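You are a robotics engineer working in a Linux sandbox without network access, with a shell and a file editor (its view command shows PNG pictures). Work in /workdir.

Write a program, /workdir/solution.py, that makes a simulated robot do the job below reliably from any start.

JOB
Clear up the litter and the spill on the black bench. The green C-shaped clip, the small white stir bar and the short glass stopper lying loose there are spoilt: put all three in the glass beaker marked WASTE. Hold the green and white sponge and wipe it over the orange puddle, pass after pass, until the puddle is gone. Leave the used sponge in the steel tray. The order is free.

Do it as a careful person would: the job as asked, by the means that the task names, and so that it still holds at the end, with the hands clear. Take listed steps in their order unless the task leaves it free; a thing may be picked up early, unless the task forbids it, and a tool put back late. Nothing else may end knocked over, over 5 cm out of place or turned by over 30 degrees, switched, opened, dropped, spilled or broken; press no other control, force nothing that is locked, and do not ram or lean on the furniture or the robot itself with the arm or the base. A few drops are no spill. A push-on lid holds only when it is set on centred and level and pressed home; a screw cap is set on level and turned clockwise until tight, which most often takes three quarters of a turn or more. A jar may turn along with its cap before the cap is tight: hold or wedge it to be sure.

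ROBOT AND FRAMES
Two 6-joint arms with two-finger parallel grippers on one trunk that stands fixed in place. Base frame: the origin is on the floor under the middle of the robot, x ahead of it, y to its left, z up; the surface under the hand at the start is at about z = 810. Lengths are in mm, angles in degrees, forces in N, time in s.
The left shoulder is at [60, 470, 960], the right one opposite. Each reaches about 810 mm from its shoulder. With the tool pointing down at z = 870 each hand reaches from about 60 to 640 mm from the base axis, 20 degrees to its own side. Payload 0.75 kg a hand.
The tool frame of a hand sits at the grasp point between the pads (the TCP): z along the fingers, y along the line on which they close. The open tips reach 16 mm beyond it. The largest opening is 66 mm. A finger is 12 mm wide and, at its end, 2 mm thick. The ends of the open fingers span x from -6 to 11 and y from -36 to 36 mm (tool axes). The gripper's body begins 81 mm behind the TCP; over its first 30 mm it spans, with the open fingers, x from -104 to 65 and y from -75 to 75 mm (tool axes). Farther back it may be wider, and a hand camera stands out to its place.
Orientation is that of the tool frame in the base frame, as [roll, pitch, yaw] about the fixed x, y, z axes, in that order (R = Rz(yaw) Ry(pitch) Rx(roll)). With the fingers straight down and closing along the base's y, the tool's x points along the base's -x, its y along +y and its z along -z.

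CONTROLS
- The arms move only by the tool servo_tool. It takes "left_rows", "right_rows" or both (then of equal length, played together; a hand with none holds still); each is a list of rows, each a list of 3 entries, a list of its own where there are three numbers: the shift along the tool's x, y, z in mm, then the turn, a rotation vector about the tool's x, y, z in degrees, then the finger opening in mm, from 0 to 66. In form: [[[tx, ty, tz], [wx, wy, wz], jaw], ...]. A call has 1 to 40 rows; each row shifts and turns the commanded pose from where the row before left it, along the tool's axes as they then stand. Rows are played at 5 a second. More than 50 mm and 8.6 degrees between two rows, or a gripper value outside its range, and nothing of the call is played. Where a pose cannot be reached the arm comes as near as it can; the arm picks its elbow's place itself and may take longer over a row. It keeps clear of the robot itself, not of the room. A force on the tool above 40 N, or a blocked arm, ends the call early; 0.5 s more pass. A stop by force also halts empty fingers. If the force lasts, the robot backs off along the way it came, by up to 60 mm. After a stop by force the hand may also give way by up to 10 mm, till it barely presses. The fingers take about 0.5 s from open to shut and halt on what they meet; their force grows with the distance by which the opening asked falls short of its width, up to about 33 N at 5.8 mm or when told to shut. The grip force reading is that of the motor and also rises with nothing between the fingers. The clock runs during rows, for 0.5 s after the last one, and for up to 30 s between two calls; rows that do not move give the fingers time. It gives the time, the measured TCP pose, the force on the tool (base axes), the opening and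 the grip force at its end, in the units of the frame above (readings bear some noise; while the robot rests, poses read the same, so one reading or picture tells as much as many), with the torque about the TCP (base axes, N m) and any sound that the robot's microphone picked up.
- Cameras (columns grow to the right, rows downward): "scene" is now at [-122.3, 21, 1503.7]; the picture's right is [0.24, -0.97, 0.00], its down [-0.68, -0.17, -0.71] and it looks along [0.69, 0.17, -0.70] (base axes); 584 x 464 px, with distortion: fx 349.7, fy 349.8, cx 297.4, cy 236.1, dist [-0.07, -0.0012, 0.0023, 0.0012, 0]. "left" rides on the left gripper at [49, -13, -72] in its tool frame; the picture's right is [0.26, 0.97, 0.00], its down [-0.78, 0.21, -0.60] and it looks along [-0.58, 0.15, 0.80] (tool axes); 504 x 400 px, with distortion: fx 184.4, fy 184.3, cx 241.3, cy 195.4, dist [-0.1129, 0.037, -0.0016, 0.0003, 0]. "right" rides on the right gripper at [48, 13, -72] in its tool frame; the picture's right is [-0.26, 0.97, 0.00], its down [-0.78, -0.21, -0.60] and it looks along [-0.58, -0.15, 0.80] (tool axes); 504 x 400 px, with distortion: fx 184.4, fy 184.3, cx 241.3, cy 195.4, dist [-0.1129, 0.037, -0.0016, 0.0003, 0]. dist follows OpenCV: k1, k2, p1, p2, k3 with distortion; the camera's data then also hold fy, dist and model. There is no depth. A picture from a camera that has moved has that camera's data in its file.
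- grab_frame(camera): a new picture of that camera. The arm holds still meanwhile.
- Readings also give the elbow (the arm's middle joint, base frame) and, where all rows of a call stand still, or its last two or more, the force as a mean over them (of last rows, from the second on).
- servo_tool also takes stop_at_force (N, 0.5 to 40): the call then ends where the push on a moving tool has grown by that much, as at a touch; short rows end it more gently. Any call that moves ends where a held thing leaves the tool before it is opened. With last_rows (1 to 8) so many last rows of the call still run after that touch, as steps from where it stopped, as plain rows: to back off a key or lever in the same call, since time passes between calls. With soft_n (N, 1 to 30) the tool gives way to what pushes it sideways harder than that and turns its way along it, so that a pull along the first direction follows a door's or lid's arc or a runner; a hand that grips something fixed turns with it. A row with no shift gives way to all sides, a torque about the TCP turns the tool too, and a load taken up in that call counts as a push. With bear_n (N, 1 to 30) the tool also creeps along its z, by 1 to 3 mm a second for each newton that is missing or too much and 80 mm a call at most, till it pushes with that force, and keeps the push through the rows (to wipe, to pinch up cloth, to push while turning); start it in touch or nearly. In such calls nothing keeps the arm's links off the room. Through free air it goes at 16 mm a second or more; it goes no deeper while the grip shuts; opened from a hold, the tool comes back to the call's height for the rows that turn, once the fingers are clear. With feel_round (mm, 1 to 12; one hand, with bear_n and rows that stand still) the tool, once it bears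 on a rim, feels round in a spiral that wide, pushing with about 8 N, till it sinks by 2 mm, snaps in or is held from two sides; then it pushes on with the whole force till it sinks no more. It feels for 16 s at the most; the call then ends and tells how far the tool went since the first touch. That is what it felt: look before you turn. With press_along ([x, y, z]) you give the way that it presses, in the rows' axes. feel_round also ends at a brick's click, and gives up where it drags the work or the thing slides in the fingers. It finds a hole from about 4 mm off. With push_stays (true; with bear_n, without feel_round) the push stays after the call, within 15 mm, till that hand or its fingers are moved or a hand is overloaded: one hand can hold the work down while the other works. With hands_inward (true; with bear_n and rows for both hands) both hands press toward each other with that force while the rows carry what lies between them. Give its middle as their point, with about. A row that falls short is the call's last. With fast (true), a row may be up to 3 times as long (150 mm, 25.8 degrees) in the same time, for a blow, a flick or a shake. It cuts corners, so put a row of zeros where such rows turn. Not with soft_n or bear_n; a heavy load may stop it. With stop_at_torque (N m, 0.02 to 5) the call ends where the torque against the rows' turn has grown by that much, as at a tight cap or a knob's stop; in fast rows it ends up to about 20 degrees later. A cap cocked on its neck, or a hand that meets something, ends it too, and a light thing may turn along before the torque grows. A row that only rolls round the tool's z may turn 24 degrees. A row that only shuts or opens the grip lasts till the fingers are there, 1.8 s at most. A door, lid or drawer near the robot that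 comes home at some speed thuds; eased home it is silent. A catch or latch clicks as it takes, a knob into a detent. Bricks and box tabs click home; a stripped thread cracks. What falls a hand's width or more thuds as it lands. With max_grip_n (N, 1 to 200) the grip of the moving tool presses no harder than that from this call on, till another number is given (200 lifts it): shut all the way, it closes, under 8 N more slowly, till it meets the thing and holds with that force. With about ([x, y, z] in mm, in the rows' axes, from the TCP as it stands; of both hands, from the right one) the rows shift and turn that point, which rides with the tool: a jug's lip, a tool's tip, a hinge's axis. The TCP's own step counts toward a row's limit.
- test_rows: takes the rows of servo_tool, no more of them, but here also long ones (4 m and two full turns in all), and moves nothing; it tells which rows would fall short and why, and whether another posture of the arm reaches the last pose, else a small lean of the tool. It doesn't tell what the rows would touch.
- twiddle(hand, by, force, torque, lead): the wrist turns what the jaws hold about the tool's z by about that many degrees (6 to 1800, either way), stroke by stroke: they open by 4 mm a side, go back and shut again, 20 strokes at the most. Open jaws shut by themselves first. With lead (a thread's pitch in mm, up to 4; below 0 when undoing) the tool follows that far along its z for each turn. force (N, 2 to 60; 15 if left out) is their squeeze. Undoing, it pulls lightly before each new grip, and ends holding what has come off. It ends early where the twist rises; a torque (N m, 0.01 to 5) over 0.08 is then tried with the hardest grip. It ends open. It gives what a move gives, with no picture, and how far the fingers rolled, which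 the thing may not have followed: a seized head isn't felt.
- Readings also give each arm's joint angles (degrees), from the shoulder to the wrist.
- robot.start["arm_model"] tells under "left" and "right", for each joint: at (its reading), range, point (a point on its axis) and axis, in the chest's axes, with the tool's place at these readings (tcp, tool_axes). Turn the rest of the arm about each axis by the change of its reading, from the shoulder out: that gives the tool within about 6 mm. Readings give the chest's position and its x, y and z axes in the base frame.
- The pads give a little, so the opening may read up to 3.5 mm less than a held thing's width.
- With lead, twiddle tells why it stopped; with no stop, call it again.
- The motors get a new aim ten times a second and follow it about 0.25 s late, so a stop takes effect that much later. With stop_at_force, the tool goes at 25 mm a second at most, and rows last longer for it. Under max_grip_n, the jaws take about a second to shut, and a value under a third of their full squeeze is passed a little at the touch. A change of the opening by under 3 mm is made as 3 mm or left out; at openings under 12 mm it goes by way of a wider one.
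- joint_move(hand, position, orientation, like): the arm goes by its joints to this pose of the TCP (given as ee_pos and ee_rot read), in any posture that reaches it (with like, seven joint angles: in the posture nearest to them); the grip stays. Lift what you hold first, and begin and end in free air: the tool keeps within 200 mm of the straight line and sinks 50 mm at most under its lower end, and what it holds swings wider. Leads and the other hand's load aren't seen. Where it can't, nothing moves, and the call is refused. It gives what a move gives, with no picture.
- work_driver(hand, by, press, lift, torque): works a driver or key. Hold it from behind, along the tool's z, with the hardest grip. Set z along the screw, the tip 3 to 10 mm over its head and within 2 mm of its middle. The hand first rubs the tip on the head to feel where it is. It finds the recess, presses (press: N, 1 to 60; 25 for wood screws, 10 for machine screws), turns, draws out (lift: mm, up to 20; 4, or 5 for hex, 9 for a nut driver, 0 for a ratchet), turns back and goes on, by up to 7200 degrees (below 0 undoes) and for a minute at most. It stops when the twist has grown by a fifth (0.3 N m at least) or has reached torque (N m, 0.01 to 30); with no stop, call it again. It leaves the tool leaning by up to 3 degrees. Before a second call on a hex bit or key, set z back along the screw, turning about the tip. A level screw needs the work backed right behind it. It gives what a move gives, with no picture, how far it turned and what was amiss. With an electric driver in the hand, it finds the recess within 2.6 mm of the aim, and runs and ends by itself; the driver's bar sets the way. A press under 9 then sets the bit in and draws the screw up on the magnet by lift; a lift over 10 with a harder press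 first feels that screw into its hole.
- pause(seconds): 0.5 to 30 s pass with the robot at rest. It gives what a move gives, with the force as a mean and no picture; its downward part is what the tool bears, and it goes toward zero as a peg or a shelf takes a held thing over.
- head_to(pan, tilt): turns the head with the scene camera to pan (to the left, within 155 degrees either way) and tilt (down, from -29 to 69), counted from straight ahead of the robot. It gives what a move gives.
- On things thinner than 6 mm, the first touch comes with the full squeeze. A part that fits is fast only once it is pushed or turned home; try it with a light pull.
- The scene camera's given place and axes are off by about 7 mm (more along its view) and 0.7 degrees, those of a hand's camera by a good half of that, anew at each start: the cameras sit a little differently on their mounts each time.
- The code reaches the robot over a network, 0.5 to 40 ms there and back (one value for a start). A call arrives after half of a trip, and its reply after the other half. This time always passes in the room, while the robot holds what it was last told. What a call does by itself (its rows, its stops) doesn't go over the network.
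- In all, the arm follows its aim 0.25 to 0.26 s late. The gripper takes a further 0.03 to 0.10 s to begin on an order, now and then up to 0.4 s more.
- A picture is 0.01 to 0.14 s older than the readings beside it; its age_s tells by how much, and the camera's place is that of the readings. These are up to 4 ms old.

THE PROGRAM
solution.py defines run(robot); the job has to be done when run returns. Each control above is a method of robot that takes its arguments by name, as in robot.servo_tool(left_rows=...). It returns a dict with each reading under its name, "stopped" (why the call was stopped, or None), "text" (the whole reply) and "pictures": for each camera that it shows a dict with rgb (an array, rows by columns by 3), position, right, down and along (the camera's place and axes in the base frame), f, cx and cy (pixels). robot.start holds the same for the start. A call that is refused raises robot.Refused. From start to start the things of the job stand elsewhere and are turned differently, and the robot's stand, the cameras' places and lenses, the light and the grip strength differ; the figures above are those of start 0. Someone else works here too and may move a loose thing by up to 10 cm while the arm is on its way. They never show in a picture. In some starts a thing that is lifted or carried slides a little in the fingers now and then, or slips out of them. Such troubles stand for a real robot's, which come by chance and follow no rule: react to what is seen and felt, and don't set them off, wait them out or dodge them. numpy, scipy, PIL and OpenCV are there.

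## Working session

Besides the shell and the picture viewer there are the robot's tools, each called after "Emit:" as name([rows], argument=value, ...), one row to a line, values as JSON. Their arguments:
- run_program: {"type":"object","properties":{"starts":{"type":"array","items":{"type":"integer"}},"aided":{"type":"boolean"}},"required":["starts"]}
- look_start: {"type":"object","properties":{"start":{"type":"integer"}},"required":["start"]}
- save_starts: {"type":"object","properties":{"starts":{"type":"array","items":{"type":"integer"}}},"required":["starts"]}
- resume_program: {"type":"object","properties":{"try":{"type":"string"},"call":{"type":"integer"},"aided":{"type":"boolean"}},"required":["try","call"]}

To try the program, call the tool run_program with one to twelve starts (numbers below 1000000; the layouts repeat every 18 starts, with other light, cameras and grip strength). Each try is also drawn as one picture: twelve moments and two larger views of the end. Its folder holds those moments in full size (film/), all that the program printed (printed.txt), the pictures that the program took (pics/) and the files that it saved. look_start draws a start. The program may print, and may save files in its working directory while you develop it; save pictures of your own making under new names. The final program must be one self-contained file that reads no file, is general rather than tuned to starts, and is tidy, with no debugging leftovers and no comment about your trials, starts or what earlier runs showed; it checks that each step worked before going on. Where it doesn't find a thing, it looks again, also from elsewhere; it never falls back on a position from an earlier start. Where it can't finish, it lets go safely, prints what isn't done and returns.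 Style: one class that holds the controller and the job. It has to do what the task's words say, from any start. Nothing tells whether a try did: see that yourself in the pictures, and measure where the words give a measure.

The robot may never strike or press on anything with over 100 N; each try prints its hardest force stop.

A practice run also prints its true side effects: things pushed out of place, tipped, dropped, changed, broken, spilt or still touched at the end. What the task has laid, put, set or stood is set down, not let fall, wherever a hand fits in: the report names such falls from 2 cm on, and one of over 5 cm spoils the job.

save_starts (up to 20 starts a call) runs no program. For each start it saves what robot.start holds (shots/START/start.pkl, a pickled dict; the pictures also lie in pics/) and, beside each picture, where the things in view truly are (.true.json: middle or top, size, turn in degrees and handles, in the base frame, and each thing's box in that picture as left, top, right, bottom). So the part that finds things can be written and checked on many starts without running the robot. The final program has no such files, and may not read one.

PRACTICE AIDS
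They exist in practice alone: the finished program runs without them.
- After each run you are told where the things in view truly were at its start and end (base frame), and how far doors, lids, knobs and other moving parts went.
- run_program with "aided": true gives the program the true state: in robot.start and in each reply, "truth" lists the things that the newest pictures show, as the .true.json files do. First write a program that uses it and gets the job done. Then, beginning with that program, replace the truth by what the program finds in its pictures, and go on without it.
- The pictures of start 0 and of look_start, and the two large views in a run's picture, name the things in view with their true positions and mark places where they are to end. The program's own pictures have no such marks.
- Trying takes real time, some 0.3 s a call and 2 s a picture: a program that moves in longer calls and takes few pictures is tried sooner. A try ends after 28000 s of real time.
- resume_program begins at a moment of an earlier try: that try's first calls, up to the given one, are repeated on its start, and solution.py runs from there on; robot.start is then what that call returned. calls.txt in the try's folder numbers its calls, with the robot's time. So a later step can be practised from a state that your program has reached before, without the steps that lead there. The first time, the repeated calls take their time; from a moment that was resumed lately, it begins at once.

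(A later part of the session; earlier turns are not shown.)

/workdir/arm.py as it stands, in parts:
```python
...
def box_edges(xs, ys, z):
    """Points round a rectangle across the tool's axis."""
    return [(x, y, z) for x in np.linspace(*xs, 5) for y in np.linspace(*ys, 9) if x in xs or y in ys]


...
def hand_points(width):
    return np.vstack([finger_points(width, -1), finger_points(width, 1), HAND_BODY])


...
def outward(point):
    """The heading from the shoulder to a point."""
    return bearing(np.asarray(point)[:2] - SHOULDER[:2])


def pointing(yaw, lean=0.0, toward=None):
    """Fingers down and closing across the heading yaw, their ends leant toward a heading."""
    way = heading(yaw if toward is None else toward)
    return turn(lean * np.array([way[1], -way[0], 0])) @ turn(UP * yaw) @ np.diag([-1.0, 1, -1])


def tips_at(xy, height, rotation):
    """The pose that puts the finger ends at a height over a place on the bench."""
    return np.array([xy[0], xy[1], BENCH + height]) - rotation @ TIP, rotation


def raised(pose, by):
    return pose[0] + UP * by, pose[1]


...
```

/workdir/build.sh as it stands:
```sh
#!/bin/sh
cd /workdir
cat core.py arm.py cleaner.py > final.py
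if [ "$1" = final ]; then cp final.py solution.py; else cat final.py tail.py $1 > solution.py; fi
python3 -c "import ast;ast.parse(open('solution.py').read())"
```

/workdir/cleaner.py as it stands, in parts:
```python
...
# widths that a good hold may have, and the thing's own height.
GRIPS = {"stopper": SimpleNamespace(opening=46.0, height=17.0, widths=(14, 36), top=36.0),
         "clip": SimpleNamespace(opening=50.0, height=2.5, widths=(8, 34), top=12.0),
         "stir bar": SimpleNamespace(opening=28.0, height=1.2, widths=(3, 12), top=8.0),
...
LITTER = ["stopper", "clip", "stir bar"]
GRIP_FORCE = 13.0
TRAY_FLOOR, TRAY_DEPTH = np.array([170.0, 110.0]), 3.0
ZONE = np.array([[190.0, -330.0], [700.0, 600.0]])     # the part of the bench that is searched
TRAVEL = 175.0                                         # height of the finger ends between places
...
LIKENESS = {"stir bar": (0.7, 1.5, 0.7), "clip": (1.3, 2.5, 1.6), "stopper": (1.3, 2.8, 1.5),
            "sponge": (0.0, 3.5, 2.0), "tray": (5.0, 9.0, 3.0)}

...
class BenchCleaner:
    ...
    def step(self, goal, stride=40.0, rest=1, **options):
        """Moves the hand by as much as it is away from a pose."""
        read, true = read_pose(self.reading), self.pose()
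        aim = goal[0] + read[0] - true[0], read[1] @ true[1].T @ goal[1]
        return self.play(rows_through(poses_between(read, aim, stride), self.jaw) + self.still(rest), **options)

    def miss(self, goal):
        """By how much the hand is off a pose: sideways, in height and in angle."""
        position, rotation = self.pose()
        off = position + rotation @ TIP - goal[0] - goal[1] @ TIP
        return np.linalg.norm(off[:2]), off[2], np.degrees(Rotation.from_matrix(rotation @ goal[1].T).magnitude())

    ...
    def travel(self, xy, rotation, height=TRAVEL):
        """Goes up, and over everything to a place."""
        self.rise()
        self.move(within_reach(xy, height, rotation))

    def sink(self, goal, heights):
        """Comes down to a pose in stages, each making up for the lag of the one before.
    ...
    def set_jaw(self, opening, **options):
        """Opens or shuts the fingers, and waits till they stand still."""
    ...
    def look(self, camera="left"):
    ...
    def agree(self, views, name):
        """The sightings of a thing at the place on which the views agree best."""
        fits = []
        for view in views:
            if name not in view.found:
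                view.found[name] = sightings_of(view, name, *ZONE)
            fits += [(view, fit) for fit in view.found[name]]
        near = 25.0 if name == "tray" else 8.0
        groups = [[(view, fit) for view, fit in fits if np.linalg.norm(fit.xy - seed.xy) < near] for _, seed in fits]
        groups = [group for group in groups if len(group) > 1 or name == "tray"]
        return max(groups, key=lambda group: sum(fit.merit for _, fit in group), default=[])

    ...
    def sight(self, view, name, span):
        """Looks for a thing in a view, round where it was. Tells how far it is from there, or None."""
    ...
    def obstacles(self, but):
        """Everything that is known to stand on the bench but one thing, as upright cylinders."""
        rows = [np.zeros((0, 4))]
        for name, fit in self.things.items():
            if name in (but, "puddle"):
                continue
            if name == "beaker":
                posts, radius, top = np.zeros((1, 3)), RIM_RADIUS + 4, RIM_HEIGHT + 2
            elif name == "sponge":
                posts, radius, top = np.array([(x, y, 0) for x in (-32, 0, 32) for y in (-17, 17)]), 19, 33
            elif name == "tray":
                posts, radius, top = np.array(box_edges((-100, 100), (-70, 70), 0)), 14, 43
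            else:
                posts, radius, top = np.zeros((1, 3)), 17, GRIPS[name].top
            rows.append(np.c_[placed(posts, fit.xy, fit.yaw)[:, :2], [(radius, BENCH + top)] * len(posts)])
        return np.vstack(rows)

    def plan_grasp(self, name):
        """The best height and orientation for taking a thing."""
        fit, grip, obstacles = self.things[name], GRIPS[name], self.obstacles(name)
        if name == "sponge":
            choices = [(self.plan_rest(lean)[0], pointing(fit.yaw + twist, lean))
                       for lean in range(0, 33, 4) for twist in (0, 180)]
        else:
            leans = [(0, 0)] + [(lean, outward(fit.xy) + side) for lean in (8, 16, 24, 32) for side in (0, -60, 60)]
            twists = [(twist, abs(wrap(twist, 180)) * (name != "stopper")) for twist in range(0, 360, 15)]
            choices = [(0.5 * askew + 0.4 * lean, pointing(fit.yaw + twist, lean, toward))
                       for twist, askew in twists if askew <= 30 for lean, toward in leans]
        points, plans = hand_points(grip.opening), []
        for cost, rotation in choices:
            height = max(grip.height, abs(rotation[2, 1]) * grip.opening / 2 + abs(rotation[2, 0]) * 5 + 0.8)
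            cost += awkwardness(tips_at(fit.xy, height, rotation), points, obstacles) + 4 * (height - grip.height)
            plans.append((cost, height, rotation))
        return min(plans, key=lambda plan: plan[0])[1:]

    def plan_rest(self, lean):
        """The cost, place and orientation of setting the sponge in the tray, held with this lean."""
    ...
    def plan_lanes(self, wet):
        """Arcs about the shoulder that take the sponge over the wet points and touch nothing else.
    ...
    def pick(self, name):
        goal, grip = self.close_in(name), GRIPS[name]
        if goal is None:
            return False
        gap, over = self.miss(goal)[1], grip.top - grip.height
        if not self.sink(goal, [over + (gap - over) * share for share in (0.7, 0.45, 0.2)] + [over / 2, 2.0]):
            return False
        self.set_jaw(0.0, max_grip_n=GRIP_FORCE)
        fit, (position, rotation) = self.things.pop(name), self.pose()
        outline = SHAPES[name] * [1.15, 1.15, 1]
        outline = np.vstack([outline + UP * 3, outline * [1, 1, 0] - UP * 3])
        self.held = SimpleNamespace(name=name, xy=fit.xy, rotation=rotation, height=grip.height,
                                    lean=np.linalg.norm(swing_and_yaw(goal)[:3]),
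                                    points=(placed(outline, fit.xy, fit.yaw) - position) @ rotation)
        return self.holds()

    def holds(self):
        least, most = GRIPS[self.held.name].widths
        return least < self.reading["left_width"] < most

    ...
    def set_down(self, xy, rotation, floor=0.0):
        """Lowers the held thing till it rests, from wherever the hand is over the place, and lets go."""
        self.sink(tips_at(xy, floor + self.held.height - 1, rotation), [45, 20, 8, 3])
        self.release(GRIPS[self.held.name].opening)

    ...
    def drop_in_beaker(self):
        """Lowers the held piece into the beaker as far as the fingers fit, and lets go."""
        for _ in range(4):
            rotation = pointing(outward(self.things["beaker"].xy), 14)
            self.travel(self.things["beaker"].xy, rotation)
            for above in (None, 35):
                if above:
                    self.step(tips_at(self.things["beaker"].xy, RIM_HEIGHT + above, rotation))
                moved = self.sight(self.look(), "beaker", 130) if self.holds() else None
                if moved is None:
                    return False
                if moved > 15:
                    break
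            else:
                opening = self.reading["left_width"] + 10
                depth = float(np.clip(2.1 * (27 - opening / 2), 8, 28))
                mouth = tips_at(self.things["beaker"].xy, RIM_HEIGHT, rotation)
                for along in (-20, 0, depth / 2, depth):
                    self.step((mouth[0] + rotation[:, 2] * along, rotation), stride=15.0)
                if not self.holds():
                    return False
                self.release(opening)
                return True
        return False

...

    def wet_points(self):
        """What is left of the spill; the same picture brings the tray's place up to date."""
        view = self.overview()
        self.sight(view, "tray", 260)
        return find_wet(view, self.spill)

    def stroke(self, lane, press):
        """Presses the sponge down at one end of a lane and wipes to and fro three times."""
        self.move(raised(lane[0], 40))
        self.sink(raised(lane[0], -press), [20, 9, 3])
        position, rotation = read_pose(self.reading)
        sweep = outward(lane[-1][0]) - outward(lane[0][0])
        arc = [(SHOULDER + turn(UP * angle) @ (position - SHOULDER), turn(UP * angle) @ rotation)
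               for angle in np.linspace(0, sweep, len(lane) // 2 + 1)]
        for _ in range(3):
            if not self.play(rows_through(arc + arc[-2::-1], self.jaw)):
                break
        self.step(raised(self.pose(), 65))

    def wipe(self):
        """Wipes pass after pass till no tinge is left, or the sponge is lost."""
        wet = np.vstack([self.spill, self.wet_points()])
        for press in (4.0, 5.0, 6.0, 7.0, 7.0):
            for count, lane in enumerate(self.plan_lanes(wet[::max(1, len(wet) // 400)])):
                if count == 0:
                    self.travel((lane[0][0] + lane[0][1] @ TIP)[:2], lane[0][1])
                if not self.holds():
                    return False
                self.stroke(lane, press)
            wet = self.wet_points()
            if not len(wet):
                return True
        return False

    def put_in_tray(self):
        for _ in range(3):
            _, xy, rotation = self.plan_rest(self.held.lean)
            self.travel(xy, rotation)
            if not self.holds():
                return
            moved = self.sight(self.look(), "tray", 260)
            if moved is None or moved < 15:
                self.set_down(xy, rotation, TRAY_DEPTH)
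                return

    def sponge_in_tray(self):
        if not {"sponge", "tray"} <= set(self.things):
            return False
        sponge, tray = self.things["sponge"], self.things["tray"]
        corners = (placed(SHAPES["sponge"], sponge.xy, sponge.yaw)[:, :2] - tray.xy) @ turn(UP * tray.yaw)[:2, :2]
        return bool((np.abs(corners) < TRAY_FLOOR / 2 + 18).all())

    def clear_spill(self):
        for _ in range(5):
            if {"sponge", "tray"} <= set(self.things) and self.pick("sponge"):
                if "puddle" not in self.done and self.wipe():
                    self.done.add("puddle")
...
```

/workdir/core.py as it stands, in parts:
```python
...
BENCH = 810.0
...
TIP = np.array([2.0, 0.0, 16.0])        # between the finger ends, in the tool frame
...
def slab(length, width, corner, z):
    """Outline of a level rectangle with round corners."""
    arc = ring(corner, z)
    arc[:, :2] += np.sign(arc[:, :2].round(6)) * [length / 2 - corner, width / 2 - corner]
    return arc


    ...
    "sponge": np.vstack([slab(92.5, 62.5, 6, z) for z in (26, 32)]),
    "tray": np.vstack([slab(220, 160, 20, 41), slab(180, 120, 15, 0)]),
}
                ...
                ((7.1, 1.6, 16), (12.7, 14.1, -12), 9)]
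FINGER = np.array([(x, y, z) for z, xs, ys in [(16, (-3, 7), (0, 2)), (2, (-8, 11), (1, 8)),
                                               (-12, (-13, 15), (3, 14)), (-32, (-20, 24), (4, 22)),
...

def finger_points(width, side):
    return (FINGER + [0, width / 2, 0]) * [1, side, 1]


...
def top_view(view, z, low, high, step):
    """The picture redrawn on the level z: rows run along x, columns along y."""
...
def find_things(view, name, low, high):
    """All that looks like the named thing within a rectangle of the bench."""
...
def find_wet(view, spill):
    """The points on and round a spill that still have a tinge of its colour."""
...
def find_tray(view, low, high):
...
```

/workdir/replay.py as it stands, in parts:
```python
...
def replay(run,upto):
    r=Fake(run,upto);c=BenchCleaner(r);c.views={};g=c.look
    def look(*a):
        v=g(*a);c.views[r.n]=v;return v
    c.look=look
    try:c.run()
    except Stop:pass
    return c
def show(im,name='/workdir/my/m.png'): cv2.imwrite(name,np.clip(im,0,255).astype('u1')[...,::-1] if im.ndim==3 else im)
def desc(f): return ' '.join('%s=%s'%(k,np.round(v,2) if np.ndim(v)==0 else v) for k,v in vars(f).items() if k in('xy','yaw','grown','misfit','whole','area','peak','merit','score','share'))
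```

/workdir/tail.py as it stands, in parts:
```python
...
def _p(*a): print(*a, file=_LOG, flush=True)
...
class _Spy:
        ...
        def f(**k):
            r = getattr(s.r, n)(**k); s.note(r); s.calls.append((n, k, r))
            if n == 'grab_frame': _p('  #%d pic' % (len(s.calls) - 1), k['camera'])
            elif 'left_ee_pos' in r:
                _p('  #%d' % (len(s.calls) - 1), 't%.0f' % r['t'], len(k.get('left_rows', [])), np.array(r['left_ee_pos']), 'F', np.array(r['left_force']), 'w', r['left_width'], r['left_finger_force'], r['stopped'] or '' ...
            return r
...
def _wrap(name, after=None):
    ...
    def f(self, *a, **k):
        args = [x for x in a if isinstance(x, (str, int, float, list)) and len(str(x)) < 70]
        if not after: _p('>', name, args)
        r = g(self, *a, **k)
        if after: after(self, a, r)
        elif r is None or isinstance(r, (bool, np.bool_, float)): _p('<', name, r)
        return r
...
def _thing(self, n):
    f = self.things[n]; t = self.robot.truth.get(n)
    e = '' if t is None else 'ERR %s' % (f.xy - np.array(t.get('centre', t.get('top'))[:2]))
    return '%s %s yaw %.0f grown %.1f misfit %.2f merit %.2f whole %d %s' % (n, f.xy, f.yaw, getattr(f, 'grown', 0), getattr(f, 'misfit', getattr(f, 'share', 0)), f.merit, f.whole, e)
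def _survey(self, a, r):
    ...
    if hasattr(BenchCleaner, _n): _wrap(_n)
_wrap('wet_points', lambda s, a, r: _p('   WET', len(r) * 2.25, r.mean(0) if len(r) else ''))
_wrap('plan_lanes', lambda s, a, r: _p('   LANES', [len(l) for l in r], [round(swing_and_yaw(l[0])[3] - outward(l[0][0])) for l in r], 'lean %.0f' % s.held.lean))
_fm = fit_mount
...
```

View /workdir/my/m.png

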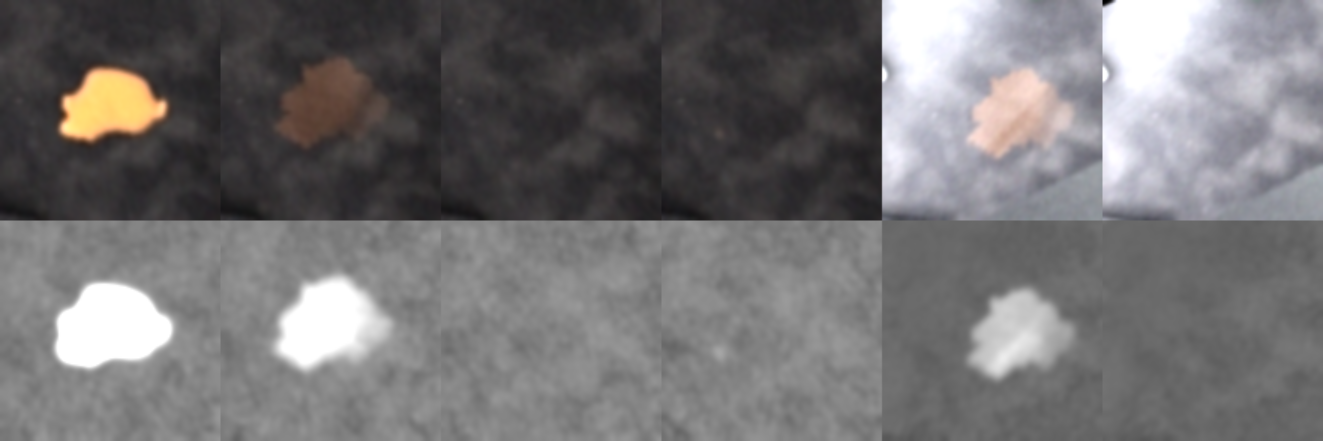

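```bash
cd /workdir && sed -i 's/np.round(v,2) if/round(float(v),2) if/' replay.py && python3 - <<'EOF'
from replay import *
c=replay('009_start8',999)
ims=[]
for n,v in c.views.items():
    if n>=179:
        print(n,'tray',[desc(f) for f in find_tray(v,*ZONE)],'sponge',[desc(f) for f in find_things(v,'sponge',*ZONE)])
        t=top_view(v,BENCH+41,(150,-330),(480,30),1.1);ims.append(t.rgb*(.5+.5*t.free[...,None]))
show(np.vstack([np.hstack(ims[:4]),np.hstack(ims[4:8])]))
EOF
```

```text
Not done: the sponge is not in the tray
179 tray ['xy=[ 300.9 -162.9] yaw=89.97 grown=8.65 whole=1.0 misfit=1.31 area=37675.52', 'xy=[ 588.9 -266.4] yaw=178.44 grown=-21.82 whole=0.0 misfit=2.14 area=20748.8'] sponge []
182 tray [] sponge []
194 tray ['xy=[ 301.  -163.6] yaw=90.01 grown=8.57 whole=1.0 misfit=1.24 area=31979.52', 'xy=[ 589.6 -266.3] yaw=178.75 grown=-21.33 whole=0.0 misfit=2.08 area=20718.08'] sponge ['xy=[ 298.5 -143. ] yaw=97.0 grown=-0.54 whole=1.0 misfit=0.6 area=6080.0']
196 tray [] sponge []
198 tray ['xy=[ 599.7 -228.6] yaw=173.46 grown=-20.57 whole=0.0 misfit=12.53 area=18903.04'] sponge []
200 tray ['xy=[521.5 467.4] yaw=-182.19 grown=10.23 whole=0.0 misfit=4.5 area=35146.24'] sponge []
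202 tray ['xy=[276.2 -75. ] yaw=153.72 grown=-12.33 whole=0.0 misfit=13.08 area=19399.68', 'xy=[ 593.1 -247.3] yaw=174.68 grown=-21.99 whole=0.0 misfit=6.51 area=19205.12'] sponge []
204 tray ['xy=[417.2 495.8] yaw=86.31 grown=-20.2 whole=0.0 misfit=0.68 area=21798.4'] sponge []
206 tray [] sponge []
208 tray [] sponge []
210 tray ['xy=[ 586.5 -238.5] yaw=175.87 grown=-26.68 whole=0.0 misfit=9.66 area=20052.48'] sponge []
```

View /workdir/my/m.png

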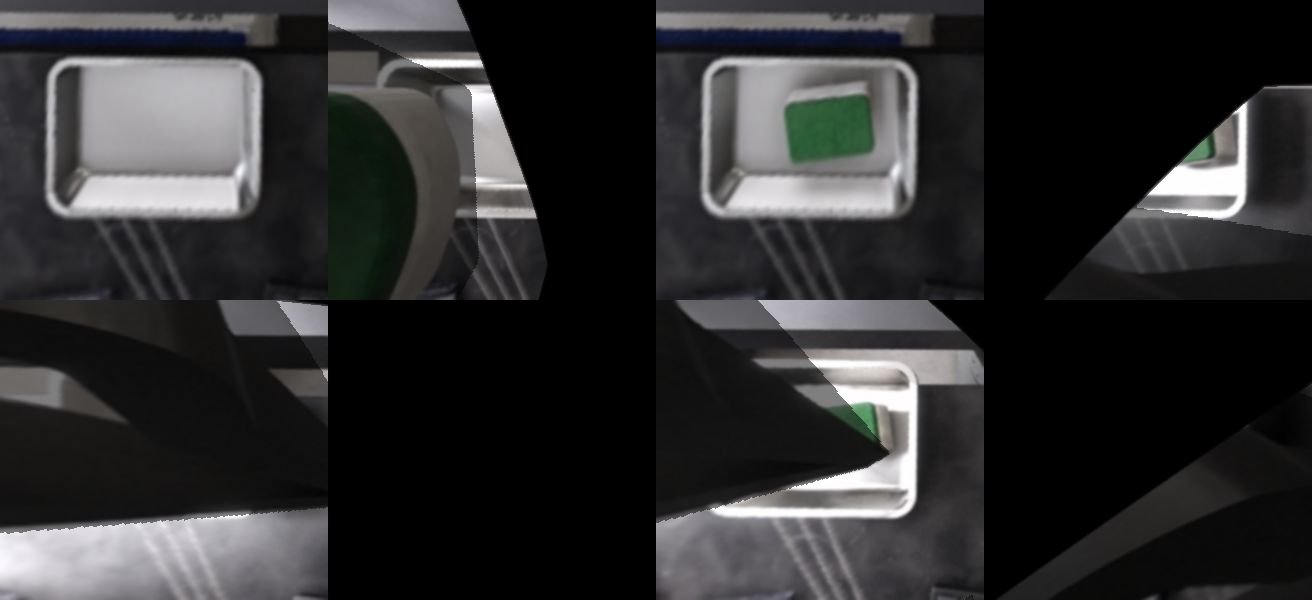

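```bash
cd /workdir && python3 - <<'EOF'
s=open('core.py').read()
s=s.replace('"tray": np.vstack([slab(220, 160, 20, 41), slab(180, 120, 15, 0)]),','"tray": slab(232, 172, 22, 41),')
a=s.index('FINGER = np.array(');b=s.index('def finger_points')
s=s[:a]+'''# Corners of a finger's cross-section from its end to its root: z, two of x, two of y.
FINGER_SECTIONS = np.array([(-55, -28, 34, 6, 28), (-32, -20, 24, 4, 22), (-12, -13, 15, 3, 14), (16, -3, 7, 0, 2)])
FINGER = np.array([[np.interp(z, *FINGER_SECTIONS.T[[0, column]]) for column in (x, y, 0)]
                   for z in np.linspace(-55, 16, 11) for x in (1, 2) for y in (3, 4)])


'''+s[b:]
open('core.py','w').write(s)

s=open('arm.py').read()
s=s.replace('''    """Points round a rectangle across the tool's axis."""
    return [(x, y, z) for x in np.linspace(*xs, 5) for y in np.linspace(*ys, 9) if x in xs or y in ys]''','''    """Points round a rectangle, at most 15 mm apart."""
    along_x, along_y = (np.linspace(low, high, (high - low) // 15 + 2) for low, high in (xs, ys))
    return [(x, y, z) for x in along_x for y in along_y if x in xs or y in ys]''')
open('arm.py','w').write(s)

s=open('cleaner.py').read()
s=s.replace("opening=46.0, height=17.0","opening=38.0, height=18.0").replace('"clip": SimpleNamespace(opening=50.0','"clip": SimpleNamespace(opening=44.0')
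s=s.replace('"tray": (5.0, 9.0, 3.0)','"tray": (1.5, 8.0, 3.0)')
s=s.replace("np.array(box_edges((-100, 100), (-70, 70), 0)), 14, 43","np.array(box_edges((-106, 106), (-76, 76), 0)), 12, 43")
s=s.replace('''if len(group) > 1 or name == "tray"]''','''if len(group) > 1 or name in ("sponge", "puddle", "tray")]''')
old=s[s.index('''        if name == "sponge":
            choices = [(self.plan_rest'''):s.index("        points, plans = hand_points(grip.opening), []")]
s=s.replace(old,'''        if name == "sponge":
            costs = {lean: self.plan_rest(lean)[0] for lean in range(0, 33, 4)}
            choices = [(costs[lean], pointing(fit.yaw + twist, lean)) for lean in costs for twist in (0, 180)]
        elif name == "stopper":
            choices = [(abs(lean - BEAKER_LEAN), pointing(yaw, lean))
                       for yaw in range(0, 360, 15) for lean in (0, 7, BEAKER_LEAN, 22, 30)]
        else:
            leans = [(0, 0)] + [(lean, outward(fit.xy) + side) for lean in (8, 16, 24, 32) for side in (0, -60, 60)]
            choices = [(0.5 * abs(askew) + 0.4 * lean, pointing(fit.yaw + twist + askew, lean, toward))
                       for twist in (0, 180) for askew in (0, -15, 15, -30, 30) for lean, toward in leans]
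''')
s=s.replace('pointing(outward(self.things["beaker"].xy), 14)','pointing(outward(self.things["beaker"].xy), BEAKER_LEAN)')
s=s.replace("GRIP_FORCE = 13.0\n","GRIP_FORCE = 13.0\nBEAKER_LEAN = 14.0                                     # keeps the hand off what stands behind the beaker\n")
old=s[s.index("        gap, over = self.miss(goal)[1]"):s.index("        self.set_jaw(0.0, max_grip_n")]
s=s.replace(old,'''        over = grip.top - grip.height
        for count, above in enumerate((10.0, 7.0, 4.5, 3.5, 2.5, 2.0)):
            self.step(raised(goal, over + above))
            if count > 1 and self.miss(goal)[0] < 1.2:
                break
        if not self.sink(goal, [over / 2, 2.0]):
            return False
''')
old=s[s.index("    def wet_points(self):"):s.index("    def stroke(")]
s=s.replace(old,'')
old=s[s.index("    def wipe(self):"):s.index("    def sponge_in_tray(")]
s=s.replace(old,'''    def wipe(self):
        """Wipes pass after pass till no tinge is left, or the sponge is lost."""
        wet = self.spill
        for press in (4.0, 5.0, 6.0, 7.0, 7.0):
            lanes = self.plan_lanes(wet[::max(1, len(wet) // 400)])
            if not lanes:
                return False
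            position, rotation = lanes[0][0]
            self.travel((position + rotation @ TIP)[:2], rotation)
            for lane in lanes:
                if not self.holds():
                    return False
                self.stroke(lane, press)
            self.travel(self.spill.mean(0) + (20, 0), rotation, TRAVEL + 15)
            if not self.holds():
                return False
            wet = find_wet(self.look("scene"), self.spill)
            if not len(wet):
                return True
        return False

    def put_in_tray(self):
        for _ in range(4):
            _, xy, rotation = self.plan_rest(self.held.lean)
            self.travel(xy, rotation)
            for height in (None, 90):
                if height:
                    self.step(tips_at(xy, height, rotation))
                if not self.holds():
                    return
                if (self.sight(self.look("scene"), "tray", 260) or 0) > 15:
                    break
            else:
                self.set_down(xy, rotation, TRAY_DEPTH)
                return

''')
open('cleaner.py','w').write(s)
s=open('tail.py').read()
s=s.replace("_wrap('wet_points', lambda s, a, r: _p('   WET', len(r) * 2.25, r.mean(0) if len(r) else ''))\n","_fw = find_wet\ndef find_wet(*a):\n    r = _fw(*a); _p('   WET', len(r) * 2.25, r.mean(0) if len(r) else ''); return r\n")
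s=s.replace("'%s %s yaw %.0f grown","'%s %s grain %.1f yaw %.0f grown").replace("(n, f.xy, f.yaw,","(n, f.xy, f.grain, f.yaw,")
open('tail.py','w').write(s)
EOF
./build.sh
```

```text
(no output)
```

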